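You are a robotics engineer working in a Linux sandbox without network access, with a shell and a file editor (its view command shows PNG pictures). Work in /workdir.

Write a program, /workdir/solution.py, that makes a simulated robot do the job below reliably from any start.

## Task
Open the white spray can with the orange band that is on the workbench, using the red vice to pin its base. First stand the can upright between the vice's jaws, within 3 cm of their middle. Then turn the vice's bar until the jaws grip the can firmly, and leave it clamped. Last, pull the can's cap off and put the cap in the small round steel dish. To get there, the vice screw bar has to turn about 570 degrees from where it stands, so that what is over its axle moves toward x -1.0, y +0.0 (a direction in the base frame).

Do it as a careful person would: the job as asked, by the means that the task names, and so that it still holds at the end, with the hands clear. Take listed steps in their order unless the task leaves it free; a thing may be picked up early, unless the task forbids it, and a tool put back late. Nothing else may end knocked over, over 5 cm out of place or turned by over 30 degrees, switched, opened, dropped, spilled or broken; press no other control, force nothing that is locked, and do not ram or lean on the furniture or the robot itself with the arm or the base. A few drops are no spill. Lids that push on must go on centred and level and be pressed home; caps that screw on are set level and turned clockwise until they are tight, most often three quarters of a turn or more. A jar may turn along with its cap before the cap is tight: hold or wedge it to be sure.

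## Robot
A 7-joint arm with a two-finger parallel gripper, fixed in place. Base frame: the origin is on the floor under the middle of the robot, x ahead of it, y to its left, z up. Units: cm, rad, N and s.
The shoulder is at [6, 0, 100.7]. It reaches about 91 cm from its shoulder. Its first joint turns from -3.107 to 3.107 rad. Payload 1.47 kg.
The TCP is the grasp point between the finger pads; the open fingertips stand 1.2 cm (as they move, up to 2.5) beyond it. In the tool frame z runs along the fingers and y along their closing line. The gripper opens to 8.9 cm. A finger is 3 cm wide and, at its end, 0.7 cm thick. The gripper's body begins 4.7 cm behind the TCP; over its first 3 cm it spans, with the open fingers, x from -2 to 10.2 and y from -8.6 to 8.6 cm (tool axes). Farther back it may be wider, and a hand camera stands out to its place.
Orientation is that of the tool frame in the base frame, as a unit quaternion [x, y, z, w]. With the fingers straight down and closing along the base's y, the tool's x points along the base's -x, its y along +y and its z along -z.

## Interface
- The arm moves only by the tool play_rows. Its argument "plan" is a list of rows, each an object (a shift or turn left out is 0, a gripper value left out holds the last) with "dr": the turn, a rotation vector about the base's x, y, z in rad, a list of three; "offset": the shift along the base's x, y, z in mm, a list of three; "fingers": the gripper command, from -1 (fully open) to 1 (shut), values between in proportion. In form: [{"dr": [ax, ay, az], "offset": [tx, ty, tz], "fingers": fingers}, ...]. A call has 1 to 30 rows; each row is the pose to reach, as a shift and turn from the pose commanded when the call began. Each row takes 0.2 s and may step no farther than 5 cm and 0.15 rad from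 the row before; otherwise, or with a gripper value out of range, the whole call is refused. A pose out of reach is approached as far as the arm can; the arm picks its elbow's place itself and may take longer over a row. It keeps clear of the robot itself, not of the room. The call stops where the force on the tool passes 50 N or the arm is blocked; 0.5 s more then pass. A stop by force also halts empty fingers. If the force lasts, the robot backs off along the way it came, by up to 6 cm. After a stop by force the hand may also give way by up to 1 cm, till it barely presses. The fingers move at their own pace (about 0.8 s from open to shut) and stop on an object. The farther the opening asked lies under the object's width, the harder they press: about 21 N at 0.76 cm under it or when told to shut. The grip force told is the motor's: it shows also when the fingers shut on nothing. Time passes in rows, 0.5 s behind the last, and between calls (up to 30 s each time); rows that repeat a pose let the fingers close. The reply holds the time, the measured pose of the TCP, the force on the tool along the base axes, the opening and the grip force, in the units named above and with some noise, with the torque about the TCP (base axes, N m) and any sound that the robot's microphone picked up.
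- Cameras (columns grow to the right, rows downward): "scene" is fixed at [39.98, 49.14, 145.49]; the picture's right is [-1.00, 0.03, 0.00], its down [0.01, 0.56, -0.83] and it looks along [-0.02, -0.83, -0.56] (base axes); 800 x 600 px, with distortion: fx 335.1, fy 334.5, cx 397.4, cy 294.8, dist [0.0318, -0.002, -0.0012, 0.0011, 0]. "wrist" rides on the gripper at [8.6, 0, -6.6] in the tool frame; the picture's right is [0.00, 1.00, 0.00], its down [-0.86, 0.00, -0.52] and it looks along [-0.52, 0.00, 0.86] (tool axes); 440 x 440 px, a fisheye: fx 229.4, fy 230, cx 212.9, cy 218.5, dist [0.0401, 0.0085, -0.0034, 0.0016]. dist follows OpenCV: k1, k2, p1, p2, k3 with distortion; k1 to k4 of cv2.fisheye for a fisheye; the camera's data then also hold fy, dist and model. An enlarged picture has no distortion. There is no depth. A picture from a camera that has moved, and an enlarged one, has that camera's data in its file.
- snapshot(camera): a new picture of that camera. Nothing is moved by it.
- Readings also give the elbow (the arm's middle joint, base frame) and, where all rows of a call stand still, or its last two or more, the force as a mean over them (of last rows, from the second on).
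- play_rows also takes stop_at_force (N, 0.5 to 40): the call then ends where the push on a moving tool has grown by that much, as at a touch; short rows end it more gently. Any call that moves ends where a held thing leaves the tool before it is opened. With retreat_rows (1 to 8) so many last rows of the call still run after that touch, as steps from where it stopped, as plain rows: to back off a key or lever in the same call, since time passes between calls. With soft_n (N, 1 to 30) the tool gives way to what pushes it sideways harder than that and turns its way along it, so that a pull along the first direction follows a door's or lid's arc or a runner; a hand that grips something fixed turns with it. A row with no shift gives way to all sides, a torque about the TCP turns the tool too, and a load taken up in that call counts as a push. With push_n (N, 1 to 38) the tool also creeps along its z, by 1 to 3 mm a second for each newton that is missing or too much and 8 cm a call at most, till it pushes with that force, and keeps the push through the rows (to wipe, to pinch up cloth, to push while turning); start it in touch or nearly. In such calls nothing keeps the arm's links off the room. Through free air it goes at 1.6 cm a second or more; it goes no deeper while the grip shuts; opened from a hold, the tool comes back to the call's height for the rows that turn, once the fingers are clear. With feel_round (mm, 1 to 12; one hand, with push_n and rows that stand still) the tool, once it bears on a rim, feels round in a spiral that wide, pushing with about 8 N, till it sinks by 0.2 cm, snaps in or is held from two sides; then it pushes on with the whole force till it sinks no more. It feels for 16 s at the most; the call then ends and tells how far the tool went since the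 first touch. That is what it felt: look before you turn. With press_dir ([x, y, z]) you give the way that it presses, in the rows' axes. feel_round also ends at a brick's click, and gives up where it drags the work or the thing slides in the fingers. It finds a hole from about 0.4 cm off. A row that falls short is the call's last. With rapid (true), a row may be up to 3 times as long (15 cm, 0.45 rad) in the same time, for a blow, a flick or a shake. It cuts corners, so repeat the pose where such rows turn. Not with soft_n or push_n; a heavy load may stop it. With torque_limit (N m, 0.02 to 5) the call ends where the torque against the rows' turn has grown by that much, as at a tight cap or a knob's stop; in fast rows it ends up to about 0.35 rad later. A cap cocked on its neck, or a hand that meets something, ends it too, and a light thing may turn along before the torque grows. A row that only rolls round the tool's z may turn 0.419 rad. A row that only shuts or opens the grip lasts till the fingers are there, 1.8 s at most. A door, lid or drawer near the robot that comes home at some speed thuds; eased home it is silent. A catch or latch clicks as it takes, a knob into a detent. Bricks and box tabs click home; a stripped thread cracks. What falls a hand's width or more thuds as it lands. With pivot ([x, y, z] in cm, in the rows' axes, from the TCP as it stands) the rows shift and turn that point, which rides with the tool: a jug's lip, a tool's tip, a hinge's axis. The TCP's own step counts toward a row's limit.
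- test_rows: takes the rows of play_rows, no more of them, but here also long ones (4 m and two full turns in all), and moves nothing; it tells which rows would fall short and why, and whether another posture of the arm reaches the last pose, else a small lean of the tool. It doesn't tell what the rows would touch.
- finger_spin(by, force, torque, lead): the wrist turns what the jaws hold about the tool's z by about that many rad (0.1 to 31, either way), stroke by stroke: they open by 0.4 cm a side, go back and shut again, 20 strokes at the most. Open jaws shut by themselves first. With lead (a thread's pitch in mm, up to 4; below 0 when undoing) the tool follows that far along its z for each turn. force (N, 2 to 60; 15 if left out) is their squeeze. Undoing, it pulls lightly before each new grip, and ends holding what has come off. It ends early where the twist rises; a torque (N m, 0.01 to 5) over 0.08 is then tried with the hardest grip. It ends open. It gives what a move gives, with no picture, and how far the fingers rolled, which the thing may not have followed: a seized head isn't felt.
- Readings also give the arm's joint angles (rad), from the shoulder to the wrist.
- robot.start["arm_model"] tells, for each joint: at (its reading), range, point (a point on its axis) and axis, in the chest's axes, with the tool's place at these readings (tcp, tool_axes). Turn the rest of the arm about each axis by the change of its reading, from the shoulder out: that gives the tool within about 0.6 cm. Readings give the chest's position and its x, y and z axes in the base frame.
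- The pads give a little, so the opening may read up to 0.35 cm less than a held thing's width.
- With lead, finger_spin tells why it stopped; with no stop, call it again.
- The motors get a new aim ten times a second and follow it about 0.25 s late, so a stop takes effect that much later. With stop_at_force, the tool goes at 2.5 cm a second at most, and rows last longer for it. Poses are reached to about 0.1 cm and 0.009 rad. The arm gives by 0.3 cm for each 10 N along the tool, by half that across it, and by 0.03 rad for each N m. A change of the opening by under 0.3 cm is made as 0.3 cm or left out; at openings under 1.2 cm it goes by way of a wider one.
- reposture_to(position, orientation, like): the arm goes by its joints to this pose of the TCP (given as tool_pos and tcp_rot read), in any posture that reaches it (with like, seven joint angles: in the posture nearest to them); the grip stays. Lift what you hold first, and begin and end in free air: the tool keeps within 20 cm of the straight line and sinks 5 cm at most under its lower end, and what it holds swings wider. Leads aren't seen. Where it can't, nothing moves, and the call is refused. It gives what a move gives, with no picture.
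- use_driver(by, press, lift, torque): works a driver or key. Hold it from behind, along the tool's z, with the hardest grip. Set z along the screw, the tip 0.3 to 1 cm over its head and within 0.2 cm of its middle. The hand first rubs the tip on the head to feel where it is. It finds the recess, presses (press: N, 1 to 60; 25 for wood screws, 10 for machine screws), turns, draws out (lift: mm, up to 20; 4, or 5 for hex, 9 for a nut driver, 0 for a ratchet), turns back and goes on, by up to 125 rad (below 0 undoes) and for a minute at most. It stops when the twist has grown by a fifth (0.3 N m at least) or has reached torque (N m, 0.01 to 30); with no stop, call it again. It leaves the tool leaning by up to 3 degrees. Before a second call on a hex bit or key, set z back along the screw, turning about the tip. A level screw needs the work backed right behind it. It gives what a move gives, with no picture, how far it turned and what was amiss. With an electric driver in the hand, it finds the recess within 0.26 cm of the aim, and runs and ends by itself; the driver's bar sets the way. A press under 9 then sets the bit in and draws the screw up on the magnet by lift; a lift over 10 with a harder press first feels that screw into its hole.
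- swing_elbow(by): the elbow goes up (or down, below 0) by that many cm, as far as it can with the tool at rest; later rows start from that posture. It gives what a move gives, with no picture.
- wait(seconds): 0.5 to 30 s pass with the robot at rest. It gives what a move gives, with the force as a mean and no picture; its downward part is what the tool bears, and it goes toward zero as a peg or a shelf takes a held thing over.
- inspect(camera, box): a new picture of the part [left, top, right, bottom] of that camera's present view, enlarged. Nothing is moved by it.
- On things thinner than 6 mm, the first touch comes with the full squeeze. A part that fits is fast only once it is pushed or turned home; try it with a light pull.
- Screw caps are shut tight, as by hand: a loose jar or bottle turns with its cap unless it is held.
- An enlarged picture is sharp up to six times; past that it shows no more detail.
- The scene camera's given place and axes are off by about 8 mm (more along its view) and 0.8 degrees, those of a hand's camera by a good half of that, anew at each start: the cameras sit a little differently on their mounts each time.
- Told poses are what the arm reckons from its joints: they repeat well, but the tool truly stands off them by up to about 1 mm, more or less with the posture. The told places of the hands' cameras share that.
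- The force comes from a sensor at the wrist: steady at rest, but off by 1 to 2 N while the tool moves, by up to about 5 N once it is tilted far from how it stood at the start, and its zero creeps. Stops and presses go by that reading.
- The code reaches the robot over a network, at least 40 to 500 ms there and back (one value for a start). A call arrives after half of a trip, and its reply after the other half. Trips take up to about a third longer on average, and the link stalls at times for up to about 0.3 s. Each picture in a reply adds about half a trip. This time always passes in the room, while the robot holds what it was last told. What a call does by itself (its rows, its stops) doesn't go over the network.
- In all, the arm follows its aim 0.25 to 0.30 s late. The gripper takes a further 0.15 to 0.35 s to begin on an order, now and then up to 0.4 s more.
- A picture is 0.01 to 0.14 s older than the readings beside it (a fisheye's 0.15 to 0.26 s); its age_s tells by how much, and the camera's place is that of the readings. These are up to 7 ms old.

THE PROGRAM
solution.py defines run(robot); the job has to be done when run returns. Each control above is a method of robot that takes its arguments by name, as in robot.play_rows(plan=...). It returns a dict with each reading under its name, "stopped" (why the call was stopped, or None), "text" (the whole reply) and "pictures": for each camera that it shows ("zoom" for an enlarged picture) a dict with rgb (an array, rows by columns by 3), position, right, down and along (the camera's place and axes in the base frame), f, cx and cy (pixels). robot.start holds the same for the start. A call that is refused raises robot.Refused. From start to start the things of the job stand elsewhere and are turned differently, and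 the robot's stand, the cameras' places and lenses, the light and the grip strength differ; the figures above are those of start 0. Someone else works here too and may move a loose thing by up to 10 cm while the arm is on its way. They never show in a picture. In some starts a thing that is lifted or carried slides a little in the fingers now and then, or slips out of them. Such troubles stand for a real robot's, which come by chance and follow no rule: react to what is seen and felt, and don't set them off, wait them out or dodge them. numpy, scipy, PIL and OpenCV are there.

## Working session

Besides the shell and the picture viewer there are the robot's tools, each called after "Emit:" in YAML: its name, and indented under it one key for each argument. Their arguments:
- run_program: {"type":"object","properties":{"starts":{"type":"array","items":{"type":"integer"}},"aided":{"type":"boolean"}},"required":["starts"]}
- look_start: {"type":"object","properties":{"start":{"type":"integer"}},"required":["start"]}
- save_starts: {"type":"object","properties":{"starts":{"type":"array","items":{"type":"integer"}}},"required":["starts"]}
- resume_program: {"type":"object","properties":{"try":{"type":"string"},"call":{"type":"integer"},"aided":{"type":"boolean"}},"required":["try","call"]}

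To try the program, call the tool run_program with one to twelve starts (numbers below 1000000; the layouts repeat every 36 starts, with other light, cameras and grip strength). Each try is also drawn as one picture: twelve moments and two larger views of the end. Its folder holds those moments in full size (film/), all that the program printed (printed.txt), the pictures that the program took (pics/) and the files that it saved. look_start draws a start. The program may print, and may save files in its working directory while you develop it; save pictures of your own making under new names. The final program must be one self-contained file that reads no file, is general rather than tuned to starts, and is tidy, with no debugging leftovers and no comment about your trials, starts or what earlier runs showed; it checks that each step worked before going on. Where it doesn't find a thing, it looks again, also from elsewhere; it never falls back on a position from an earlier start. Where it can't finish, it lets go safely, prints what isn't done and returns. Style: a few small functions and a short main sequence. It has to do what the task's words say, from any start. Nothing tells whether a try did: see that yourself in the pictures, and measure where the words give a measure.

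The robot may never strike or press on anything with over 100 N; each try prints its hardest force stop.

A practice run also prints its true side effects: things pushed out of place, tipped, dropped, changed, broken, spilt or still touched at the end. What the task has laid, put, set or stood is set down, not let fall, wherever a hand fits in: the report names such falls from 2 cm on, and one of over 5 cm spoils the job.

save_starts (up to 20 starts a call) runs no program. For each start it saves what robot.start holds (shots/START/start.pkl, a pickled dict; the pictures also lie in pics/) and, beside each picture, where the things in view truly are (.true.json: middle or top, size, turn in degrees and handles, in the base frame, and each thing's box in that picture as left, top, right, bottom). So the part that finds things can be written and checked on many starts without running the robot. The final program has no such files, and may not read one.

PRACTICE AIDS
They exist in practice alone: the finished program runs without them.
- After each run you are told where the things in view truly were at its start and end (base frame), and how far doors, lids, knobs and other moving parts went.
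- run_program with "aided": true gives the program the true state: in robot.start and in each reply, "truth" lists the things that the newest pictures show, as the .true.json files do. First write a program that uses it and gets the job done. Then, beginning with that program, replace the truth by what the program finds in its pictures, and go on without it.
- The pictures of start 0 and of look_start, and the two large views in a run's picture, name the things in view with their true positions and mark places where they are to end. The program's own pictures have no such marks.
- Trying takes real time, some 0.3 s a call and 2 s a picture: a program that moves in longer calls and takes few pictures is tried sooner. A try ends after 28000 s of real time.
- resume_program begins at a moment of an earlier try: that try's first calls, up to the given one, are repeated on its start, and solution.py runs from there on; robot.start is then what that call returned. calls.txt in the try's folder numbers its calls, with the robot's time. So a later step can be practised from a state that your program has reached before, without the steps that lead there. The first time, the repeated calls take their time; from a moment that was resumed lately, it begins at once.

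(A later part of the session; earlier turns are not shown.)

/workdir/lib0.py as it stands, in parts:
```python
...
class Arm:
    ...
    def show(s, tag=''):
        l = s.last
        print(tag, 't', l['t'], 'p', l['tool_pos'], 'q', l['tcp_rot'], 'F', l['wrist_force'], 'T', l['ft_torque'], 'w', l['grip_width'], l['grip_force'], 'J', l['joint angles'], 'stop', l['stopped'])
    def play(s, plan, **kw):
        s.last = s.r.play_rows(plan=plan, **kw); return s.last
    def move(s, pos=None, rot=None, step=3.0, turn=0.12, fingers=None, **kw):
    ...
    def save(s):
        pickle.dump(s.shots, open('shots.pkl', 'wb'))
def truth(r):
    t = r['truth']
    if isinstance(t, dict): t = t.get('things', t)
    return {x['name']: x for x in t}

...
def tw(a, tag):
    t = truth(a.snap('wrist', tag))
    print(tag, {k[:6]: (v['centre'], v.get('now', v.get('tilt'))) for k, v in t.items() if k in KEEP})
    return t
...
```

Emit:
run_program:
  starts: [0,3,19,30]
  aided: true

```text
start 0: the program ran to its end; ended at 149 s after 87 calls; force stops 0; side effects: lubricant can/cap is still touched; picture: runs/006_start0/film.png
truly, at the start (base frame, cm): brake cleaner can middle [51.4, -34.4, 96.1], turned -91.0 degrees; vice jaw middle [52.0, -2.8, 95.0], slid to 7.2 (shut 0.0, open 8.0); vice screw bar middle [52.0, 4.7, 92.6], turned to 4320.0 degrees (shut 0.0, open 200.0); sample dish middle [35.4, -23.4, 89.1], turned -68.0 degrees; lid middle [51.4, -34.4, 103.3], turned -91.0 degrees
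truly, at the end (base frame, cm): brake cleaner can middle [52.1, -6.7, 102.3], turned -63.0 degrees; vice jaw middle [52.0, -3.7, 95.0], slid to 6.27 (shut 0.0, open 8.0); vice screw bar middle [52.0, 3.8, 92.6], turned to 3764.0 degrees (shut 0.0, open 200.0); sample dish middle [35.4, -23.4, 89.1], turned -68.0 degrees; lid middle [52.1, -6.6, 114.8], turned -62.0 degrees
truly, parts that move: vice jaw slides from 0 (shut) to 80 (open) mm: 72 at the start, 62.7 to 72 on the way, 62.7 at the end; vice screw bar turns from 0 (shut) to 200 (open) degrees: 4320 at the start, 3764 to 4320 on the way, 3764 at the end; keys drawer slides from 0 (shut) to 408 (open) mm: 0 at the start, 0 to 0 on the way, 0 at the end; springs drawer slides from 0 (shut) to 408 (open) mm: 0 at the start, 0 to 0 on the way, 0 at the end
2, 111.43] q [0.985, -0.004, 0.175, 0.0] F [1.0, 2.8, -1.6] T [-0.02, 0.04, -0.13] w 6.56 21.4 J [-0.129, -0.316, -0.035, 2.056, 0.051, 1.052, -0.173] stop None
pull t 140.9 p [52.08, -6.72, 111.43] q [0.985, -0.004, 0.175, 0.0] F [1.4, 2.5, -4.5] T [-0.01, -0.04, -0.12] w 6.56 20.8 J [-0.129, -0.314, -0.035, 2.056, 0.051, 1.052, -0.173] stop None
pull t 141.8 p [52.08, -6.84, 111.99] q [0.984, -0.003, 0.175, 0.0] F [0.6, 0.1, 0.7] T [0.01, 0.13, 0.0] w 6.56 20.6 J [-0.129, -0.312, -0.037, 2.039, 0.051, 1.068, -0.178] stop None
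pull t 142.6 p [52.07, -6.8, 112.24] q [0.984, -0.003, 0.175, 0.0] F [0.6, -0.2, 0.7] T [0.04, 0.13, 0.01] w 6.56 21.4 J [-0.129, -0.312, -0.037, 2.032, 0.051, 1.075, -0.176] stop None
pull t 143.4 p [52.09, -6.8, 112.43] q [0.984, -0.003, 0.175, 0.0] F [0.5, -0.1, 0.8] T [0.02, 0.12, 0.01] w 6.56 20.6 J [-0.129, -0.312, -0.037, 2.026, 0.051, 1.08, -0.176] stop None
pull t 144.2 p [52.08, -6.8, 112.64] q [0.984, -0.003, 0.176, 0.0] F [0.4, 0.1, 0.5] T [0.0, 0.1, 0.0] w 6.56 21.1 J [-0.129, -0.312, -0.037, 2.019, 0.051, 1.086, -0.176] stop None
pull t 145.0 p [52.09, -6.79, 112.84] q [0.984, -0.003, 0.176, 0.0] F [0.4, 0.0, 0.8] T [0.02, 0.11, 0.01] w 6.56 20.9 J [-0.127, -0.311, -0.037, 2.012, 0.051, 1.091, -0.176] stop None
pull t 145.8 p [52.08, -6.78, 112.92] q [0.985, -0.002, 0.175, 0.0] F [0.3, 0.1, 0.1] T [0.0, 0.07, 0.0] w 6.56 20.7 J [-0.127, -0.311, -0.037, 2.009, 0.051, 1.094, -0.176] stop None
pull t 146.5 p [52.08, -6.79, 113.14] q [0.985, -0.002, 0.175, 0.0] F [0.5, -0.2, 0.3] T [0.04, 0.1, 0.02] w 6.56 20.7 J [-0.127, -0.311, -0.037, 2.004, 0.051, 1.1, -0.175] stop None
pull t 147.3 p [52.07, -6.77, 113.44] q [0.985, -0.002, 0.175, 0.0] F [0.8, -0.5, 0.6] T [0.07, 0.16, 0.05] w 6.56 20.6 J [-0.127, -0.309, -0.037, 1.995, 0.051, 1.108, -0.175] stop None
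pull t 148.1 p [52.08, -6.78, 113.65] q [0.984, -0.003, 0.176, 0.0] F [0.4, 0.2, 0.2] T [-0.02, 0.08, -0.01] w 6.56 21.3 J [-0.127, -0.309, -0.037, 1.988, 0.051, 1.114, -0.175] stop None
pulled t 149.1 p [52.11, -6.67, 116.71] q [0.985, 0.002, 0.17, -0.001] F [0.6, 0.2, 0.4] T [-0.01, 0.13, 0.0] w 6.56 21.4 J [-0.126, -0.284, -0.038, 1.873, 0.049, 1.215, -0.176] stop None
pulled {'brake ': ([52.1, -6.7, 102.3], 0), 'vice s': ([52.0, 3.8, 92.6], 3764.0), 'sample': ([35.4, -23.4, 89.1], 0), 'lid': ([52.1, -6.6, 114.8], 1)}
pulled {'brake ': ([52.1, -6.7, 102.3], 0), 'vice s': ([52.0, 3.8, 92.6], 3764.0), 'sample': ([35.4, -23.4, 89.1], 0), 'lid': ([52.1, -6.6, 114.8], 1)}

start 3: the program ran to its end; ended at 170 s after 80 calls; force stops 0; side effects: lubricant can/cap is still touched; picture: runs/006_start3/film.png
truly, at the start (base frame, cm): brake cleaner can middle [47.0, -43.0, 96.1], turned 0.0 degrees; vice jaw middle [47.0, -7.8, 95.0], slid to 7.2 (shut 0.0, open 8.0); vice screw bar middle [47.0, -0.3, 92.6], turned to 4320.0 degrees (shut 0.0, open 200.0); sample dish middle [33.5, -32.6, 89.1], turned 0.0 degrees; lid middle [47.0, -43.0, 103.3], turned 0.0 degrees
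truly, at the end (base frame, cm): brake cleaner can middle [47.2, -11.7, 102.3], turned 45.0 degrees; vice jaw middle [47.0, -8.7, 95.0], slid to 6.26 (shut 0.0, open 8.0); vice screw bar middle [47.0, -1.2, 92.6], turned to 3753.1 degrees (shut 0.0, open 200.0); sample dish middle [33.5, -32.6, 89.1], turned 0.0 degrees; lid middle [47.1, -11.6, 114.7], turned 46.0 degrees
truly, parts that move: vice jaw slides from 0 (shut) to 80 (open) mm: 72 at the start, 62.6 to 72 on the way, 62.6 at the end; vice screw bar turns from 0 (shut) to 200 (open) degrees: 4320 at the start, 3753 to 4320 on the way, 3753.1 at the end; keys drawer slides from 0 (shut) to 408 (open) mm: 0 at the start, 0 to 0 on the way, 0 at the end; springs drawer slides from 0 (shut) to 408 (open) mm: 0 at the start, 0 to 0 on the way, 0 at the end
-2.5, -0.7] T [-0.01, -0.09, 0.01] w 6.6 27.7 J [-0.124, -0.44, -0.164, 2.149, 0.024, 1.089, -0.279] stop None
pull t 156.8 p [47.17, -11.76, 111.51] q [0.985, -0.006, 0.174, 0.002] F [-1.5, -2.7, -3.4] T [-0.01, -0.15, 0.01] w 6.6 27.6 J [-0.122, -0.438, -0.164, 2.149, 0.024, 1.089, -0.279] stop None
pull t 158.0 p [47.23, -11.65, 111.96] q [0.985, -0.005, 0.174, 0.002] F [-0.4, -0.4, 0.1] T [0.05, -0.04, 0.01] w 6.6 27.2 J [-0.122, -0.436, -0.162, 2.135, 0.024, 1.101, -0.278] stop None
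pull t 159.2 p [47.23, -11.69, 112.21] q [0.985, -0.005, 0.174, 0.002] F [-0.5, -0.2, 0.2] T [0.03, -0.05, 0.0] w 6.6 27.8 J [-0.122, -0.436, -0.162, 2.128, 0.024, 1.107, -0.278] stop None
pull t 160.3 p [47.22, -11.68, 112.4] q [0.985, -0.005, 0.174, 0.002] F [-0.4, -0.4, -0.1] T [0.06, -0.05, 0.01] w 6.6 27.7 J [-0.122, -0.436, -0.162, 2.121, 0.024, 1.112, -0.278] stop None
pull t 161.4 p [47.24, -11.7, 112.63] q [0.985, -0.005, 0.175, 0.002] F [-0.5, -0.2, 0.1] T [0.03, -0.04, 0.0] w 6.6 27.7 J [-0.122, -0.435, -0.162, 2.115, 0.024, 1.117, -0.276] stop None
pull t 162.5 p [47.25, -11.69, 112.81] q [0.985, -0.005, 0.175, 0.002] F [-0.3, -0.4, 0.2] T [0.05, -0.02, 0.0] w 6.6 27.7 J [-0.122, -0.435, -0.162, 2.108, 0.024, 1.122, -0.276] stop None
pull t 163.7 p [47.23, -11.68, 112.97] q [0.985, -0.005, 0.174, 0.002] F [-0.5, -0.2, 0.4] T [0.03, -0.03, 0.0] w 6.6 27.2 J [-0.122, -0.433, -0.161, 2.103, 0.024, 1.127, -0.276] stop None
pull t 164.8 p [47.21, -11.69, 113.2] q [0.985, -0.005, 0.174, 0.002] F [-0.4, -0.1, 0.4] T [0.01, -0.02, -0.01] w 6.6 27.8 J [-0.12, -0.433, -0.161, 2.096, 0.024, 1.134, -0.276] stop None
pull t 166.0 p [47.23, -11.7, 113.42] q [0.985, -0.005, 0.174, 0.002] F [-0.4, -0.5, 0.5] T [0.06, -0.02, 0.02] w 6.6 27.4 J [-0.12, -0.431, -0.161, 2.089, 0.024, 1.14, -0.276] stop None
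pull t 167.1 p [47.25, -11.7, 113.62] q [0.985, -0.005, 0.175, 0.002] F [-0.6, -0.3, 0.2] T [0.03, -0.05, 0.0] w 6.6 27.0 J [-0.12, -0.431, -0.161, 2.082, 0.026, 1.145, -0.274] stop None
pulled t 168.5 p [47.1, -11.74, 116.69] q [0.985, 0.003, 0.172, -0.001] F [-0.8, -0.3, 0.5] T [0.03, -0.07, 0.02] w 6.6 27.8 J [-0.115, -0.41, -0.168, 1.974, 0.031, 1.241, -0.29] stop None
pulled {'brake ': ([47.2, -11.7, 102.3], 0), 'vice s': ([47.0, -1.2, 92.6], 3753.1), 'sample': ([33.5, -32.6, 89.1], 0), 'lid': ([47.1, -11.6, 114.7], 0)}
pulled {'brake ': ([47.2, -11.7, 102.3], 0), 'vice s': ([47.0, -1.2, 92.6], 3753.1), 'sample': ([33.5, -32.6, 89.1], 0), 'lid': ([47.1, -11.6, 114.7], 0)}

start 19: the program ran to its end; ended at 141 s after 78 calls; force stops 0; side effects: lubricant can/cap is still touched; picture: runs/006_start19/film.png
truly, at the start (base frame, cm): brake cleaner can middle [52.0, -38.0, 96.1], turned 0.0 degrees; vice jaw middle [52.0, -2.8, 95.0], slid to 7.2 (shut 0.0, open 8.0); vice screw bar middle [52.0, 4.7, 92.6], turned to 4320.0 degrees (shut 0.0, open 200.0); sample dish middle [41.7, -51.8, 89.1], turned -157.0 degrees; lid middle [52.0, -38.0, 103.3], turned 0.0 degrees
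truly, at the end (base frame, cm): brake cleaner can middle [52.0, -6.6, 102.3], turned 43.0 degrees; vice jaw middle [52.0, -3.6, 95.0], slid to 6.31 (shut 0.0, open 8.0); vice screw bar middle [52.0, 3.8, 92.6], turned to 3787.6 degrees (shut 0.0, open 200.0); sample dish middle [41.7, -51.8, 89.1], turned -157.0 degrees; lid middle [52.0, -6.6, 114.9], turned 41.0 degrees
truly, parts that move: vice jaw slides from 0 (shut) to 80 (open) mm: 72 at the start, 63.1 to 72 on the way, 63.1 at the end; vice screw bar turns from 0 (shut) to 200 (open) degrees: 4320 at the start, 3787.6 to 4320 on the way, 3787.6 at the end; keys drawer slides from 0 (shut) to 408 (open) mm: 0 at the start, 0 to 0 on the way, 0 at the end; springs drawer slides from 0 (shut) to 408 (open) mm: 0 at the start, 0 to 0 on the way, 0 at the end
 0.8, -2.4] T [0.26, -0.04, 0.19] w 6.57 25.1 J [-0.093, -0.319, -0.065, 2.061, 0.044, 1.052, -0.175] stop None
pull t 132.4 p [51.95, -6.6, 111.39] q [0.984, 0.001, 0.176, -0.002] F [-1.1, 1.7, -5.6] T [0.26, -0.11, 0.19] w 6.57 24.7 J [-0.093, -0.319, -0.065, 2.061, 0.044, 1.052, -0.176] stop None
pull t 133.3 p [51.96, -6.6, 111.39] q [0.985, 0.001, 0.175, -0.002] F [-0.4, 1.7, -8.1] T [0.25, -0.18, 0.18] w 6.57 24.5 J [-0.093, -0.319, -0.065, 2.059, 0.044, 1.054, -0.176] stop None
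pull t 134.3 p [51.93, -6.69, 112.22] q [0.985, -0.002, 0.174, 0.002] F [-0.9, -0.2, 0.3] T [0.03, -0.09, 0.01] w 6.57 24.6 J [-0.096, -0.318, -0.061, 2.035, 0.035, 1.077, -0.164] stop None
pull t 135.1 p [51.93, -6.65, 112.31] q [0.985, -0.001, 0.174, 0.001] F [-0.4, -0.4, 0.2] T [0.06, -0.04, 0.02] w 6.57 24.6 J [-0.094, -0.316, -0.061, 2.03, 0.035, 1.082, -0.164] stop None
pull t 135.9 p [51.95, -6.66, 112.55] q [0.985, -0.001, 0.174, 0.001] F [-0.4, -0.2, 0.0] T [0.03, -0.04, 0.01] w 6.57 24.7 J [-0.094, -0.316, -0.061, 2.023, 0.035, 1.089, -0.164] stop None
pull t 136.8 p [51.95, -6.65, 112.78] q [0.985, -0.001, 0.174, 0.001] F [-0.6, -0.4, 0.1] T [0.06, -0.07, 0.01] w 6.57 24.7 J [-0.094, -0.314, -0.061, 2.016, 0.035, 1.094, -0.164] stop None
pull t 137.6 p [51.95, -6.65, 112.96] q [0.985, -0.001, 0.174, 0.001] F [-0.6, -0.3, 0.0] T [0.03, -0.08, 0.01] w 6.57 24.8 J [-0.094, -0.314, -0.061, 2.009, 0.035, 1.1, -0.164] stop None
pull t 138.4 p [51.95, -6.64, 113.13] q [0.985, -0.001, 0.174, 0.001] F [-0.5, -0.3, 0.0] T [0.03, -0.06, 0.01] w 6.57 25.0 J [-0.094, -0.312, -0.061, 2.004, 0.035, 1.107, -0.162] stop None
pull t 139.2 p [51.95, -6.66, 113.35] q [0.985, -0.001, 0.174, 0.001] F [-0.3, -0.4, 0.3] T [0.05, -0.03, 0.01] w 6.57 24.6 J [-0.094, -0.312, -0.061, 1.997, 0.035, 1.112, -0.162] stop None
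pull t 140.0 p [51.97, -6.65, 113.55] q [0.985, -0.001, 0.174, 0.001] F [-0.7, -0.7, 0.2] T [0.1, -0.09, 0.03] w 6.57 24.4 J [-0.094, -0.311, -0.061, 1.99, 0.035, 1.117, -0.162] stop None
pulled t 141.1 p [52.01, -6.58, 116.76] q [0.985, -0.002, 0.173, 0.001] F [-0.3, -0.4, -0.1] T [0.05, -0.04, 0.01] w 6.57 24.6 J [-0.093, -0.291, -0.061, 1.88, 0.035, 1.21, -0.157] stop None
pulled {'brake ': ([52.0, -6.6, 102.3], 0), 'vice s': ([52.0, 3.8, 92.6], 3787.6), 'sample': ([41.7, -51.8, 89.1], 0), 'lid': ([52.0, -6.6, 114.9], 1)}
pulled {'brake ': ([52.0, -6.6, 102.3], 0), 'vice s': ([52.0, 3.8, 92.6], 3787.6), 'sample': ([41.7, -51.8, 89.1], 0), 'lid': ([52.0, -6.6, 114.9], 1)}

start 30: the program ran to its end; ended at 150 s after 79 calls; force stops 0; side effects: lubricant can/cap is still touched; picture: runs/006_start30/film.png
truly, at the start (base frame, cm): brake cleaner can middle [55.4, -45.7, 96.1], turned -91.0 degrees; vice jaw middle [57.0, -7.8, 95.0], slid to 7.2 (shut 0.0, open 8.0); vice screw bar middle [57.0, -0.3, 92.6], turned to 4320.0 degrees (shut 0.0, open 200.0); sample dish middle [41.1, -33.3, 89.1], turned -74.0 degrees
truly, at the end (base frame, cm): brake cleaner can middle [56.9, -11.7, 102.3], turned -45.0 degrees; vice jaw middle [57.0, -8.7, 95.0], slid to 6.27 (shut 0.0, open 8.0); vice screw bar middle [57.0, -1.2, 92.6], turned to 3764.8 degrees (shut 0.0, open 200.0); sample dish middle [41.1, -33.3, 89.1], turned -74.0 degrees; lid middle [56.9, -11.7, 114.9], turned -46.0 degrees
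truly, parts that move: vice jaw slides from 0 (shut) to 80 (open) mm: 72 at the start, 62.7 to 72 on the way, 62.7 at the end; vice screw bar turns from 0 (shut) to 200 (open) degrees: 4320 at the start, 3764.8 to 4320 on the way, 3764.8 at the end; keys drawer slides from 0 (shut) to 408 (open) mm: 0 at the start, 0 to 0 on the way, 0 at the end; springs drawer slides from 0 (shut) to 408 (open) mm: 0 at the start, 0 to 0 on the way, 0 at the end
985, 0.001, 0.175, 0.0] F [0.0, 0.1, -1.8] T [-0.05, -0.02, 0.12] w 6.6 27.9 J [-0.344, -0.119, 0.077, 1.864, 0.115, 1.059, -0.305] stop None
pull t 139.5 p [56.89, -11.7, 111.4] q [0.985, 0.001, 0.175, 0.0] F [-0.3, 0.2, -6.5] T [-0.07, -0.01, 0.12] w 6.6 27.5 J [-0.344, -0.119, 0.077, 1.862, 0.115, 1.061, -0.305] stop None
pull t 141.1 p [56.91, -11.67, 111.84] q [0.985, -0.002, 0.175, 0.0] F [0.4, 0.0, -0.3] T [0.01, 0.03, 0.0] w 6.6 27.8 J [-0.344, -0.117, 0.079, 1.85, 0.112, 1.072, -0.298] stop None
pull t 142.7 p [56.91, -11.68, 112.12] q [0.985, -0.001, 0.175, 0.0] F [0.3, 0.4, -0.5] T [-0.04, 0.02, -0.02] w 6.6 28.1 J [-0.344, -0.117, 0.079, 1.841, 0.112, 1.079, -0.298] stop None
pull t 143.6 p [56.94, -11.69, 112.36] q [0.985, -0.002, 0.175, 0.0] F [0.1, 0.6, -0.3] T [-0.07, -0.01, -0.03] w 6.6 27.7 J [-0.344, -0.117, 0.077, 1.836, 0.112, 1.084, -0.297] stop None
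pull t 144.4 p [56.91, -11.7, 112.57] q [0.984, -0.002, 0.175, 0.0] F [0.3, 0.5, -0.2] T [-0.06, 0.03, -0.03] w 6.6 28.0 J [-0.344, -0.117, 0.077, 1.829, 0.112, 1.091, -0.297] stop None
pull t 145.3 p [56.91, -11.71, 112.73] q [0.985, -0.002, 0.175, 0.0] F [0.3, 0.3, -0.4] T [-0.03, 0.01, -0.02] w 6.6 27.9 J [-0.344, -0.115, 0.077, 1.822, 0.11, 1.096, -0.297] stop None
pull t 146.1 p [56.94, -11.68, 112.94] q [0.985, -0.002, 0.175, 0.0] F [0.3, 0.2, -0.6] T [-0.02, 0.02, -0.02] w 6.6 27.6 J [-0.344, -0.115, 0.077, 1.817, 0.11, 1.103, -0.295] stop None
pull t 147.0 p [56.91, -11.68, 113.15] q [0.985, -0.002, 0.175, 0.0] F [0.5, 0.2, -0.6] T [-0.01, 0.03, -0.01] w 6.6 27.9 J [-0.344, -0.115, 0.077, 1.81, 0.11, 1.108, -0.295] stop None
pull t 147.8 p [56.94, -11.69, 113.34] q [0.985, -0.002, 0.175, 0.0] F [0.2, 0.3, -0.2] T [-0.03, 0.02, -0.02] w 6.6 27.7 J [-0.344, -0.113, 0.077, 1.803, 0.11, 1.114, -0.295] stop None
pull t 148.7 p [56.92, -11.68, 113.55] q [0.985, -0.002, 0.175, 0.0] F [0.2, 0.4, -0.5] T [-0.05, 0.0, -0.03] w 6.6 27.3 J [-0.344, -0.113, 0.077, 1.798, 0.108, 1.119, -0.293] stop None
pulled t 149.8 p [56.85, -11.76, 116.73] q [0.985, -0.002, 0.175, 0.0] F [0.1, 0.1, -0.5] T [-0.01, -0.01, -0.01] w 6.6 27.6 J [-0.342, -0.096, 0.072, 1.686, 0.105, 1.215, -0.286] stop None
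pulled {'brake ': ([56.9, -11.7, 102.3], 0), 'vice s': ([57.0, -1.2, 92.6], 3764.8), 'sample': ([41.1, -33.3, 89.1], 0), 'lid': ([56.9, -11.7, 114.9], 0)}
pulled {'brake ': ([56.9, -11.7, 102.3], 0), 'vice s': ([57.0, -1.2, 92.6], 3764.8), 'sample': ([41.1, -33.3, 89.1], 0), 'lid': ([56.9, -11.7, 114.9], 0)}
```

```bash
cd /workdir; for s in 0 3 19 30; do echo == $s; grep -E "^(home t|down|grip|lift|carry|set|slipped|stood|turn [456]|turned|ease|over cap \{)" runs/006_start$s/printed.txt | sed -E 's/ q \[[^]]*\]//; s/ J \[[^]]*\]//' | cut -c1-200; done; grep -E "^(view|out|front t|in |back|turn )" runs/006_start3/printed.txt | sed -E 's/ q \[.*w / /' | cut -c1-150 | head -30
```

```text
== 0
home t 3.2 p [39.99, -19.97, 126.03] F [0.5, -0.1, 0.1] T [0.01, 0.07, 0.01] w 8.88 0.0 stop None
down t 22.3 p [51.38, -34.34, 102.53] F [0.0, -0.3, 0.7] T [0.06, 0.03, 0.03] w 8.88 0.1 stop None
grip t 24.2 p [51.36, -34.34, 102.57] F [0.1, -0.8, 0.8] T [0.12, 0.05, 0.05] w 6.59 20.9 stop None
lift t 25.8 p [51.44, -34.35, 109.9] F [0.2, -0.1, 0.4] T [0.01, 0.05, 0.01] w 5.32 1.6 stop stopped in row 6: the held thing left the tool; the commanded pose is now the measured one
grip_width: 5.32
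grip_force: 1.6
slipped {'brake ': ([51.2, -34.3, 96.1], 0), 'vice s': ([52.0, 4.7, 92.6], 4320.0), 'sample': ([35.4, -23.4, 89.1], 0), 'lid': ([51.2, -34.3, 103.3], 0)}
down t 33.9 p [51.24, -34.27, 102.51] F [0.2, -0.4, 0.9] T [0.11, 0.07, 0.04] w 8.88 0.1 stop None
grip t 35.8 p [51.2, -34.26, 102.55] F [0.4, -0.3, 0.7] T [0.05, 0.07, 0.05] w 6.56 21.2 stop None
lift t 38.6 p [51.24, -34.28, 117.58] F [0.2, -0.2, -2.1] T [0.03, 0.03, 0.02] w 6.56 21.1 stop None
carry t 43.0 p [52.0, -6.35, 117.59] F [0.6, 0.1, -1.7] T [-0.01, 0.11, 0.0] w 6.56 21.1 stop None
carry {'brake ': ([52.1, -6.3, 111.2], 0), 'vice s': ([52.0, 4.7, 92.6], 4320.0), 'sample': ([35.4, -23.4, 89.1], 0), 'lid': ([52.1, -6.3, 118.4], 0)}
set t 51.1 p [51.98, -6.46, 108.76] F [-0.1, -0.1, 1.2] T [-0.09, 0.09, 0.0] w 6.56 20.3 stop stopped in row 3: the force on the tool changed by as much as was asked; the commanded pose now lies on th
stood {'brake ': ([52.1, -6.4, 102.3], 0), 'vice s': ([52.0, 4.7, 92.6], 4320.0), 'sample': ([35.4, -23.4, 89.1], 0), 'lid': ([52.1, -6.4, 109.5], 0)}
turn 400 t 114.1 p [52.03, 4.52, 92.63] F [-1.1, -0.6, 0.4] T [-0.03, -0.05, 0.28] w 8.88 0.1 stop None
turn 420 t 115.3 p [52.03, 4.53, 92.65] F [-0.7, -0.1, 0.6] T [0.04, -0.05, 0.24] w 8.88 0.0 stop None
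turn 440 t 116.5 p [52.01, 4.52, 92.54] F [-0.9, 0.1, 0.4] T [0.01, -0.06, 0.27] w 8.88 0.1 stop None
turn 460 t 117.7 p [52.01, 4.36, 92.6] F [-0.8, -0.5, 0.2] T [-0.02, -0.04, 0.26] w 8.88 0.1 stop None
turn 480 t 118.9 p [52.0, 4.4, 92.61] F [-1.6, 0.4, 0.0] T [-0.01, -0.01, 0.22] w 8.88 0.1 stop None
turn 500 t 120.1 p [52.03, 4.44, 92.6] F [-0.9, 0.0, 0.4] T [0.01, -0.06, 0.26] w 8.88 0.1 stop None
turn 520 t 121.3 p [51.96, 4.3, 92.65] F [-1.1, 0.1, 0.7] T [-0.03, -0.03, 0.29] w 8.88 0.0 stop None
turn 540 t 122.5 p [51.99, 4.28, 92.64] F [-1.0, -0.5, 1.8] T [-0.02, 0.02, 0.28] w 8.88 0.1 stop None
turn 560 t 123.9 p [51.97, 4.26, 92.62] F [-0.9, 0.1, 0.9] T [0.08, -0.07, 0.27] w 8.88 0.0 stop stopped in row 3: the torque grew by the amount asked; the commanded pose is now the measured one
turned {'brake ': ([52.1, -6.7, 102.3], 0), 'vice s': ([52.0, 3.8, 92.6], 3764.0), 'sample': ([35.4, -23.4, 89.1], 0), 'lid': ([52.1, -6.7, 109.5], 0)}
ease t 125.5 p [51.99, 4.21, 92.61] F [-1.0, -0.2, 0.6] T [0.04, -0.05, 0.28] w 8.88 0.1 stop None
over cap {'brake ': ([52.1, -6.7, 102.3], 0), 'vice s': ([52.0, 3.8, 92.6], 3764.0), 'sample': ([35.4, -23.4, 89.1], 0), 'lid': ([52.1, -6.7, 109.5], 0)}
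grip cap t 139.3 p [52.07, -6.72, 111.43] F [0.5, 2.5, 1.1] T [0.04, 0.14, -0.12] w 6.56 20.7 stop None
== 3
home t 3.6 p [39.99, -20.03, 125.97] F [-1.0, -0.3, -0.3] T [0.04, -0.14, 0.06] w 8.88 0.0 stop None
down t 28.5 p [47.0, -42.97, 102.51] F [-0.9, -0.2, -0.2] T [0.01, -0.12, 0.06] w 8.88 0.2 stop None
grip t 30.9 p [46.97, -43.0, 102.56] F [-1.1, -0.3, -0.2] T [-0.01, -0.14, 0.04] w 6.55 28.0 stop None
lift t 34.0 p [47.0, -42.99, 117.56] F [-0.7, -0.1, -2.3] T [-0.01, -0.09, 0.04] w 6.55 27.9 stop None
carry t 39.3 p [47.05, -11.36, 117.63] F [-0.7, -0.6, -1.8] T [0.08, -0.05, 0.04] w 6.55 28.3 stop None
carry {'brake ': ([47.2, -11.2, 111.2], 0), 'vice s': ([47.0, -0.3, 92.6], 4320.0), 'sample': ([33.5, -32.6, 89.1], 0), 'lid': ([47.1, -11.2, 118.4], 0)}
set t 48.5 p [47.01, -11.42, 108.77] F [-1.2, -0.5, -1.4] T [0.08, -0.09, 0.04] w 6.55 27.8 stop stopped in row 3: the force on the tool changed by as much as was asked; the commanded pose now lies on
stood {'brake ': ([47.1, -11.4, 102.3], 0), 'vice s': ([47.0, -0.3, 92.6], 4320.0), 'sample': ([33.5, -32.6, 89.1], 0), 'lid': ([47.1, -11.4, 109.5], 0)}
turn 400 t 121.3 p [47.02, -0.47, 92.62] F [-1.3, 1.3, -0.8] T [-0.12, 0.01, 0.18] w 8.88 0.1 stop None
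turn 420 t 122.8 p [46.97, -0.51, 92.58] F [-1.0, 1.4, -1.0] T [-0.15, 0.02, 0.14] w 8.88 0.0 stop None
turn 440 t 124.4 p [46.98, -0.5, 92.54] F [-1.3, 1.5, -0.5] T [-0.08, 0.01, 0.18] w 8.88 0.1 stop None
turn 460 t 126.0 p [47.0, -0.54, 92.62] F [-1.1, 1.4, -0.7] T [-0.11, 0.02, 0.16] w 8.88 0.0 stop None
turn 480 t 127.5 p [47.01, -0.58, 92.61] F [-0.9, 1.1, -0.4] T [-0.08, 0.03, 0.18] w 8.88 0.0 stop None
turn 500 t 129.1 p [47.04, -0.69, 92.6] F [-1.1, 1.2, -0.6] T [-0.09, 0.03, 0.15] w 8.88 0.0 stop None
turn 520 t 130.6 p [46.98, -0.64, 92.63] F [-1.9, 1.9, -1.0] T [-0.08, 0.06, 0.17] w 8.88 0.0 stop None
turn 540 t 132.1 p [46.96, -0.77, 92.55] F [-1.1, 1.3, -0.3] T [-0.11, 0.04, 0.13] w 8.88 0.0 stop None
turn 560 t 133.7 p [46.99, -0.79, 92.6] F [-2.4, -0.6, 0.7] T [-0.09, 0.54, 0.19] w 8.88 0.2 stop None
turn 580 t 135.2 p [46.99, -0.77, 92.58] F [-1.2, 1.1, -0.4] T [-0.06, 0.02, 0.16] w 8.88 0.1 stop stopped in row 4: the torque grew by the amount asked; the commanded pose is now the measured one
turned {'brake ': ([47.2, -11.7, 102.3], 0), 'vice s': ([47.0, -1.2, 92.6], 3753.0), 'sample': ([33.5, -32.6, 89.1], 0), 'lid': ([47.2, -11.7, 109.5], 0)}
ease t 137.6 p [47.0, -0.71, 92.64] F [-1.2, 1.4, -0.7] T [-0.1, 0.01, 0.17] w 8.88 0.1 stop None
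over cap {'brake ': ([47.2, -11.7, 102.3], 0), 'vice s': ([47.0, -1.2, 92.6], 3753.0), 'sample': ([33.5, -32.6, 89.1], 0), 'lid': ([47.2, -11.7, 109.5], 0)}
grip cap t 154.5 p [47.16, -11.76, 111.51] F [-2.1, -2.3, 2.0] T [0.01, 0.0, 0.02] w 6.6 27.9 stop None
== 19
home t 3.6 p [39.99, -20.07, 126.03] F [-0.8, -0.7, 0.3] T [0.1, -0.08, 0.08] w 8.88 0.0 stop None
down t 23.4 p [52.05, -37.97, 102.6] F [-0.6, -1.1, 0.6] T [0.18, -0.04, 0.1] w 8.88 0.0 stop None
grip t 25.4 p [52.06, -37.97, 102.61] F [-0.1, -1.2, 0.5] T [0.15, 0.02, 0.09] w 6.59 24.8 stop None
lift t 28.0 p [51.99, -38.0, 117.61] F [-0.4, -1.3, -1.3] T [0.19, -0.02, 0.1] w 6.59 25.0 stop None
carry t 33.0 p [51.98, -6.38, 117.6] F [-0.6, -1.1, -1.3] T [0.14, -0.02, 0.09] w 6.59 25.1 stop None
carry {'brake ': ([52.0, -6.5, 111.1], 1), 'vice s': ([52.0, 4.7, 92.6], 4320.0), 'sample': ([41.7, -51.8, 89.1], 0), 'lid': ([51.9, -6.4, 118.3], 1)}
set t 41.3 p [51.99, -6.42, 108.85] F [-0.9, -0.9, -0.5] T [0.17, -0.01, 0.09] w 6.59 24.8 stop stopped in row 3: the force on the tool changed by as much as was asked; the commanded pose now lies on 
stood {'brake ': ([52.0, -6.5, 102.3], 0), 'vice s': ([52.0, 4.7, 92.6], 4320.0), 'sample': ([41.7, -51.8, 89.1], 0), 'lid': ([52.0, -6.5, 109.5], 0)}
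turn 400 t 105.5 p [52.01, 4.56, 92.61] F [0.0, -1.5, -2.3] T [-0.03, 0.11, 0.08] w 8.88 0.1 stop None
turn 420 t 106.7 p [52.01, 4.47, 92.61] F [-0.2, -1.4, -1.2] T [-0.06, 0.05, 0.12] w 8.88 0.2 stop None
turn 440 t 107.9 p [51.99, 4.45, 92.62] F [-0.7, -1.2, -0.4] T [-0.05, 0.01, 0.1] w 8.88 0.0 stop None
turn 460 t 109.2 p [51.98, 4.42, 92.6] F [-0.9, -1.4, -0.5] T [-0.08, 0.02, 0.11] w 8.88 0.0 stop None
turn 480 t 110.4 p [51.97, 4.42, 92.59] F [-1.0, -1.5, -0.6] T [-0.06, 0.04, 0.07] w 8.88 0.1 stop None
turn 500 t 111.6 p [51.97, 4.34, 92.58] F [-3.0, -1.9, -1.7] T [-0.06, 0.13, 0.07] w 8.88 0.0 stop None
turn 520 t 112.8 p [52.02, 4.33, 92.55] F [-1.8, -1.9, -2.8] T [-0.04, 0.13, 0.11] w 8.88 0.0 stop None
turn 540 t 114.1 p [52.04, 4.32, 92.61] F [-0.8, -1.4, -0.3] T [-0.04, 0.0, 0.13] w 8.88 0.1 stop stopped in row 3: the torque grew by the amount asked; the commanded pose is now the measured one
turned {'brake ': ([52.0, -6.6, 102.3], 0), 'vice s': ([52.0, 3.8, 92.6], 3787.6), 'sample': ([41.7, -51.8, 89.1], 0), 'lid': ([52.0, -6.6, 109.5], 0)}
ease t 115.7 p [52.02, 4.33, 92.52] F [-0.5, -1.2, -0.4] T [-0.06, 0.0, 0.09] w 8.88 0.1 stop None
over cap {'brake ': ([52.0, -6.6, 102.3], 0), 'vice s': ([52.0, 3.8, 92.6], 3787.6), 'sample': ([41.7, -51.8, 89.1], 0), 'lid': ([52.0, -6.6, 109.5], 0)}
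grip cap t 130.8 p [51.94, -6.59, 111.38] F [-2.8, 0.7, 0.7] T [0.27, 0.02, 0.19] w 6.57 25.3 stop None
== 30
home t 3.8 p [40.0, -20.04, 125.99] F [0.5, 0.1, 0.5] T [0.02, 0.09, -0.03] w 8.89 0.1 stop None
down t 26.1 p [55.4, -45.74, 102.65] F [0.1, 0.1, 0.2] T [0.0, 0.03, -0.01] w 8.89 0.1 stop None
grip t 28.6 p [55.41, -45.74, 102.66] F [0.1, 0.3, 0.3] T [-0.02, 0.07, -0.03] w 6.56 27.7 stop None
lift t 31.2 p [55.45, -45.66, 117.6] F [0.3, -0.1, -2.2] T [0.02, 0.02, -0.02] w 6.56 27.8 stop None
carry t 36.5 p [56.98, -11.43, 117.62] F [0.0, 0.3, -2.3] T [-0.03, -0.02, -0.02] w 6.56 27.7 stop None
carry {'brake ': ([57.0, -11.4, 111.0], 0), 'vice s': ([57.0, -0.3, 92.6], 4320.0), 'sample': ([41.1, -33.3, 89.1], 0), 'lid': ([57.0, -11.4, 118.2], 0)}
set t 44.6 p [56.96, -11.45, 108.86] F [-0.2, 0.0, 1.1] T [0.06, -0.02, -0.01] w 6.56 27.6 stop stopped in row 3: the force on the tool changed by as much as was asked; the commanded pose now lies on 
stood {'brake ': ([57.0, -11.4, 102.3], 0), 'vice s': ([57.0, -0.3, 92.6], 4320.0), 'sample': ([41.1, -33.3, 89.1], 0), 'lid': ([57.0, -11.4, 109.5], 0)}
turn 400 t 110.1 p [57.02, -0.47, 92.69] F [1.0, -1.1, 0.8] T [0.07, 0.01, -0.24] w 8.89 0.1 stop None
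turn 420 t 111.3 p [56.96, -0.46, 92.5] F [1.0, -1.0, 0.5] T [0.08, -0.01, -0.15] w 8.89 0.1 stop None
turn 440 t 112.6 p [57.01, -0.57, 92.58] F [-0.2, -1.1, 0.9] T [0.07, 0.06, -0.19] w 8.89 0.3 stop None
turn 460 t 113.8 p [57.04, -0.56, 92.66] F [1.0, -0.7, 0.6] T [0.09, -0.02, -0.15] w 8.89 0.1 stop None
turn 480 t 115.1 p [56.99, -0.56, 92.62] F [2.5, -1.0, 0.7] T [0.08, 0.04, -0.18] w 8.89 0.0 stop None
turn 500 t 116.3 p [57.02, -0.68, 92.59] F [1.9, -0.3, 2.1] T [0.05, 0.07, -0.17] w 8.89 0.0 stop None
turn 520 t 117.6 p [56.98, -0.69, 92.56] F [1.0, -1.5, 1.4] T [0.08, 0.02, -0.12] w 8.89 0.0 stop None
turn 540 t 118.8 p [57.06, -0.65, 92.71] F [1.2, -0.6, 3.9] T [0.07, 0.14, -0.22] w 8.89 0.4 stop None
turn 560 t 120.3 p [57.0, -0.71, 92.65] F [1.3, -0.7, 0.5] T [0.07, -0.03, -0.2] w 8.89 0.1 stop stopped in row 3: the torque grew by the amount asked; the commanded pose is now the measured one
turned {'brake ': ([56.9, -11.7, 102.3], 0), 'vice s': ([57.0, -1.2, 92.6], 3764.8), 'sample': ([41.1, -33.3, 89.1], 0), 'lid': ([56.9, -11.7, 109.5], 0)}
ease t 122.0 p [57.03, -0.67, 92.76] F [1.1, -0.9, 0.7] T [0.11, -0.02, -0.17] w 8.89 0.0 stop None
over cap {'brake ': ([56.9, -11.7, 102.3], 0), 'vice s': ([57.0, -1.2, 92.6], 3764.8), 'sample': ([41.1, -33.3, 89.1], 0), 'lid': ([56.9, -11.7, 109.5], 0)}
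grip cap t 137.8 p [56.88, -11.7, 111.4] F [0.1, 0.1, -0.1] T [-0.04, 0.03, 0.12] w 6.6 27.7 stop None
view t 6.7 p [46.3, -7.47, 112.42] 8.88 0.1 J [-0.885, -0.494, 0.764, 2.037, -0.176, 1.297, 1.281] stop None
view t 10.7 p [43.1, -11.4, 112.38] 8.88 0.1 J [-0.185, -0.709, -0.152, 2.396, 0.084, 0.932, -0.361] stop None
view t 14.8 p [46.35, -15.31, 112.31] 8.88 0.0 J [0.37, -0.007, -1.007, 1.649, 0.478, 1.74, -2.011] stop None
view t 18.9 p [50.84, -11.44, 112.42] 8.88 0.2 J [0.361, 0.014, -0.609, 1.567, -0.007, 1.613, -0.246] stop None
out t 55.2 p [47.09, 13.83, 118.0] 8.88 0.0 J [0.075, -0.192, 0.499, 1.73, -0.504, 1.58, 1.567] stop None
front t 58.2 p [46.89, 13.96, 92.6] 8.88 0.0 J [0.478, 0.822, 0.445, 1.585, -1.087, 2.293, 2.674] stop None
front t 63.4 p [47.0, 7.88, 92.57] 8.88 0.1 J [0.168, 0.784, 0.691, 1.782, -1.199, 2.311, 0.681] stop None
front t 69.3 p [47.03, 3.87, 92.64] 8.88 0.1 J [-0.127, 0.88, 0.97, 1.88, -1.346, 2.442, -2.25] stop None
in t 71.7 p [47.0, 0.19, 92.63] 8.88 0.0 J [-0.232, 0.834, 0.983, 1.977, -1.379, 2.395, -2.248] stop None
turn 0 t 75.2 p [47.0, 0.2, 92.62] 8.88 0.0 J [-0.162, 0.761, 0.887, 1.984, -1.332, 2.314, -0.791] stop None
turn 90 t 79.0 p [47.02, 0.11, 92.49] 8.88 0.1 J [-0.075, 0.696, 0.768, 1.99, -1.283, 2.232, 0.761] stop None
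turn 180 t 82.7 p [47.02, -0.11, 92.62] 8.88 0.0 J [0.003, 0.641, 0.665, 2.002, -1.25, 2.164, 2.304] stop None
turn 215 t 84.9 p [46.95, -0.24, 92.6] 8.88 0.1 J [0.04, 0.625, 0.616, 2.007, -1.236, 2.14, 2.915] stop None
out t 86.3 p [47.05, 3.93, 92.61] 8.88 0.0 J [0.138, 0.691, 0.614, 1.897, -1.197, 2.21, 2.915] stop None
back t 90.2 p [46.96, 3.89, 92.62] 8.88 0.0 J [0.012, 0.756, 0.775, 1.894, -1.255, 2.3, 1.201] stop None
back t 94.1 p [47.04, 3.91, 92.57] 8.88 0.1 J [-0.098, 0.852, 0.929, 1.885, -1.326, 2.409, -0.506] stop None
in t 96.7 p [46.96, -0.18, 92.62] 8.88 0.1 J [-0.202, 0.778, 0.925, 1.997, -1.353, 2.335, -0.518] stop None
turn 270 t 99.9 p [47.03, -0.26, 92.61] 8.88 0.1 J [-0.148, 0.735, 0.852, 1.993, -1.319, 2.281, 0.77] stop None
turn 330 t 102.6 p [47.03, -0.33, 92.6] 8.88 0.1 J [-0.089, 0.691, 0.771, 1.998, -1.292, 2.231, 1.798] stop None
out t 103.9 p [46.94, 3.83, 92.58] 8.88 0.0 J [0.021, 0.752, 0.761, 1.894, -1.25, 2.295, 1.806] stop None
back t 107.7 p [47.0, 3.96, 92.58] 8.88 0.0 J [-0.089, 0.843, 0.918, 1.881, -1.316, 2.4, 0.195] stop None
back t 112.0 p [47.06, 3.84, 92.59] 8.88 0.0 J [-0.175, 0.942, 1.045, 1.876, -1.388, 2.508, -1.705] stop None
in t 114.6 p [46.96, -0.28, 92.64] 8.88 0.0 J [-0.297, 0.887, 1.059, 1.988, -1.421, 2.452, -1.719] stop None
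turn 340 t 116.7 p [46.99, -0.37, 92.61] 8.88 0.0 J [-0.283, 0.864, 1.033, 1.998, -1.417, 2.428, -1.119] stop None
turn 360 t 118.3 p [46.98, -0.41, 92.6] 8.88 0.0 J [-0.279, 0.845, 1.025, 1.998, -1.4, 2.403, -0.77] stop None
turn 380 t 119.8 p [47.02, -0.45, 92.63] 8.88 0.0 J [-0.262, 0.834, 0.998, 1.99, -1.389, 2.395, -0.422] stop None
turn 400 t 121.3 p [47.02, -0.47, 92.62] 8.88 0.1 J [-0.25, 0.822, 0.981, 1.991, -1.382, 2.382, -0.08] stop None
turn 420 t 122.8 p [46.97, -0.51, 92.58] 8.88 0.0 J [-0.236, 0.806, 0.962, 1.995, -1.372, 2.363, 0.269] stop None
turn 440 t 124.4 p [46.98, -0.5, 92.54] 8.88 0.1 J [-0.222, 0.789, 0.941, 2.002, -1.365, 2.342, 0.614] stop None
turn 460 t 126.0 p [47.0, -0.54, 92.62] 8.88 0.0 J [-0.195, 0.759, 0.902, 2.004, -1.347, 2.313, 0.955] stop None
```

```bash
cd /workdir; grep -E " (111\.6|112\.8|114\.1) s" runs/006_start19/calls.txt; cat lib0.py > solution.py; cat >> solution.py <<'EOF'

def run(robot):
    a = Arm(robot); a.show('begin')
    try:
        for k in range(1, 16):
            a.play([dict(dr=[0, -0.035, 0])] * 3); a.show(f'turn {2*k}')
            if k % 2 == 0 and k > 3: tw(a, 'turn')
            if a.last['stopped'] or abs(a.last['ft_torque'][1]) > 4.0: break
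        tw(a, 'turn')
        a.move(None, Rot.from_rotvec([0, 0.4, 0]) * a.rot); a.show('ease')
        tw(a, 'eased'); robot.wait(seconds=30); tw(a, 'later')
    finally:
        a.save()
EOF
```

```text
52 111.6 s play_rows
53 112.8 s play_rows
54 114.1 s play_rows
```

Emit:
resume_program:
  try: "006_start19"
  call: 53
  aided: true

```text
start 19: the program ran to its end; ended at 165 s after 26 calls; force stops 0; side effects: none; picture: runs/007_start19/film.png
truly, at the start (base frame, cm): brake cleaner can middle [52.0, -38.0, 96.1], turned 0.0 degrees; vice jaw middle [52.0, -2.8, 95.0], slid to 7.2 (shut 0.0, open 8.0); vice screw bar middle [52.0, 4.7, 92.6], turned to 4320.0 degrees (shut 0.0, open 200.0); sample dish middle [41.7, -51.8, 89.1], turned -157.0 degrees; lid middle [52.0, -38.0, 103.3], turned 0.0 degrees
truly, at the end (base frame, cm): brake cleaner can middle [52.0, -6.6, 102.3], turned 45.0 degrees; vice jaw middle [52.0, -3.7, 95.0], slid to 6.28 (shut 0.0, open 8.0); vice screw bar middle [52.0, 3.8, 92.6], turned to 3770.4 degrees (shut 0.0, open 200.0); lid middle [52.0, -6.6, 109.5], turned 45.0 degrees; long ejector pin middle [85.2, -25.0, 88.7], turned -5.0 degrees; keys drawer middle [65.0, -34.4, 75.2], slid to 0.0 (shut 0.0, open 40.8)
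truly, parts that move: vice jaw slides from 0 (shut) to 80 (open) mm: 72 at the start, 62.8 to 72 on the way, 62.8 at the end; vice screw bar turns from 0 (shut) to 200 (open) degrees: 4320 at the start, 3770.4 to 4320 on the way, 3770.4 at the end; keys drawer slides from 0 (shut) to 408 (open) mm: 0 at the start, 0 to 0 on the way, 0 at the end; springs drawer slides from 0 (shut) to 408 (open) mm: 0 at the start, 0 to 0 on the way, 0 at the end
, 0), 'vice s': ([52.0, 3.8, 92.6], 3784.0), 'sample': ([41.7, -51.8, 89.1], 0), 'lid': ([52.0, -6.6, 109.5], 0)}
turn 18 t 124.3 p [52.03, 4.34, 92.56] q [0.604, -0.368, 0.368, 0.603] F [-1.2, -1.4, -3.0] T [-0.09, 0.13, 0.12] w 8.88 0.3 J [0.248, 0.75, 0.457, 1.728, -1.257, 2.159, 2.138] stop None
turn 20 t 125.5 p [52.04, 4.33, 92.6] q [0.597, -0.379, 0.379, 0.597] F [-0.8, -1.3, -3.9] T [-0.06, 0.17, 0.14] w 8.88 0.1 J [0.251, 0.749, 0.452, 1.728, -1.255, 2.155, 2.173] stop None
turn {'brake ': ([52.0, -6.6, 102.3], 0), 'vice s': ([52.0, 3.8, 92.6], 3779.9), 'sample': ([41.7, -51.8, 89.1], 0), 'lid': ([52.0, -6.6, 109.5], 0)}
turn 22 t 126.9 p [52.04, 4.33, 92.56] q [0.591, -0.388, 0.389, 0.59] F [-1.0, -1.3, -3.1] T [-0.08, 0.13, 0.09] w 8.88 0.0 J [0.253, 0.749, 0.449, 1.728, -1.253, 2.154, 2.206] stop None
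turn 24 t 128.1 p [52.04, 4.32, 92.61] q [0.584, -0.399, 0.4, 0.583] F [-0.6, -1.6, -3.7] T [-0.07, 0.16, 0.08] w 8.88 0.0 J [0.257, 0.747, 0.445, 1.728, -1.251, 2.152, 2.241] stop None
turn {'brake ': ([52.0, -6.6, 102.3], 0), 'vice s': ([52.0, 3.8, 92.6], 3775.8), 'sample': ([41.7, -51.8, 89.1], 0), 'lid': ([52.0, -6.6, 109.5], 0)}
turn 26 t 129.5 p [52.04, 4.32, 92.57] q [0.577, -0.409, 0.409, 0.576] F [-0.9, -1.9, -2.9] T [-0.06, 0.13, 0.11] w 8.88 0.0 J [0.26, 0.747, 0.44, 1.728, -1.25, 2.15, 2.276] stop None
turn 28 t 130.7 p [52.08, 4.34, 92.57] q [0.569, -0.42, 0.42, 0.569] F [0.3, -1.4, -0.9] T [-0.1, 0.13, 0.13] w 8.88 0.5 J [0.264, 0.747, 0.436, 1.726, -1.25, 2.149, 2.313] stop None
turn {'brake ': ([52.0, -6.6, 102.3], 0), 'vice s': ([52.0, 3.8, 92.6], 3772.3), 'sample': ([41.7, -51.8, 89.1], 0), 'lid': ([52.0, -6.6, 109.5], 0)}
turn 30 t 132.1 p [52.07, 4.33, 92.57] q [0.562, -0.429, 0.43, 0.562] F [-0.6, -1.4, -0.4] T [-0.09, 0.14, 0.13] w 8.88 0.2 J [0.267, 0.745, 0.431, 1.726, -1.248, 2.147, 2.344] stop None
turn {'brake ': ([52.0, -6.6, 102.3], 0), 'vice s': ([52.0, 3.8, 92.6], 3770.4), 'sample': ([41.7, -51.8, 89.1], 0), 'lid': ([52.0, -6.6, 109.5], 0)}
ease t 133.7 p [52.07, 4.32, 92.6] q [0.635, -0.312, 0.311, 0.634] F [-0.6, -1.1, -0.6] T [-0.08, 0.01, 0.09] w 8.88 0.1 J [0.23, 0.756, 0.478, 1.724, -1.265, 2.169, 1.958] stop None
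eased {'brake ': ([52.0, -6.6, 102.3], 0), 'vice s': ([52.0, 3.8, 92.6], 3770.4), 'sample': ([41.7, -51.8, 89.1], 0), 'lid': ([52.0, -6.6, 109.5], 0)}
later {'brake ': ([52.0, -6.6, 102.3], 0), 'vice s': ([52.0, 3.8, 92.6], 3770.4), 'sample': ([41.7, -51.8, 89.1], 0), 'lid': ([52.0, -6.6, 109.5], 0)}
```

```bash
cd /workdir; cat lib0.py > solution.py; cat >> solution.py <<'EOF'

def run(robot):
    a = Arm(robot); a.show('begin')
    def st(tag):
        t = truth(robot.snapshot(camera='wrist')); l = a.last
        print(tag, 'bar', round(4320 - t['vice screw bar']['now'], 1), 'can', t['brake cleaner can']['centre'], t['brake cleaner can']['yaw'], t['brake cleaner can']['tilt'], 'F', l['wrist_force'], 'T', l['ft_torque'][1], l['stopped'])
    for k in range(1, 45):
        a.play([dict(dr=[0, -0.035, 0])] * 3)
        if k in (4, 5, 6, 7, 8, 16, 20) or k > 21: st(f'turn {2*k}')
        if a.last['stopped'] or abs(a.last['ft_torque'][1]) > 4.0: break
    a.move(None, Rot.from_rotvec([0, 0.4, 0]) * a.rot)
    st('eased'); robot.wait(seconds=30); st('later')
EOF
```

```text
(no output)
```

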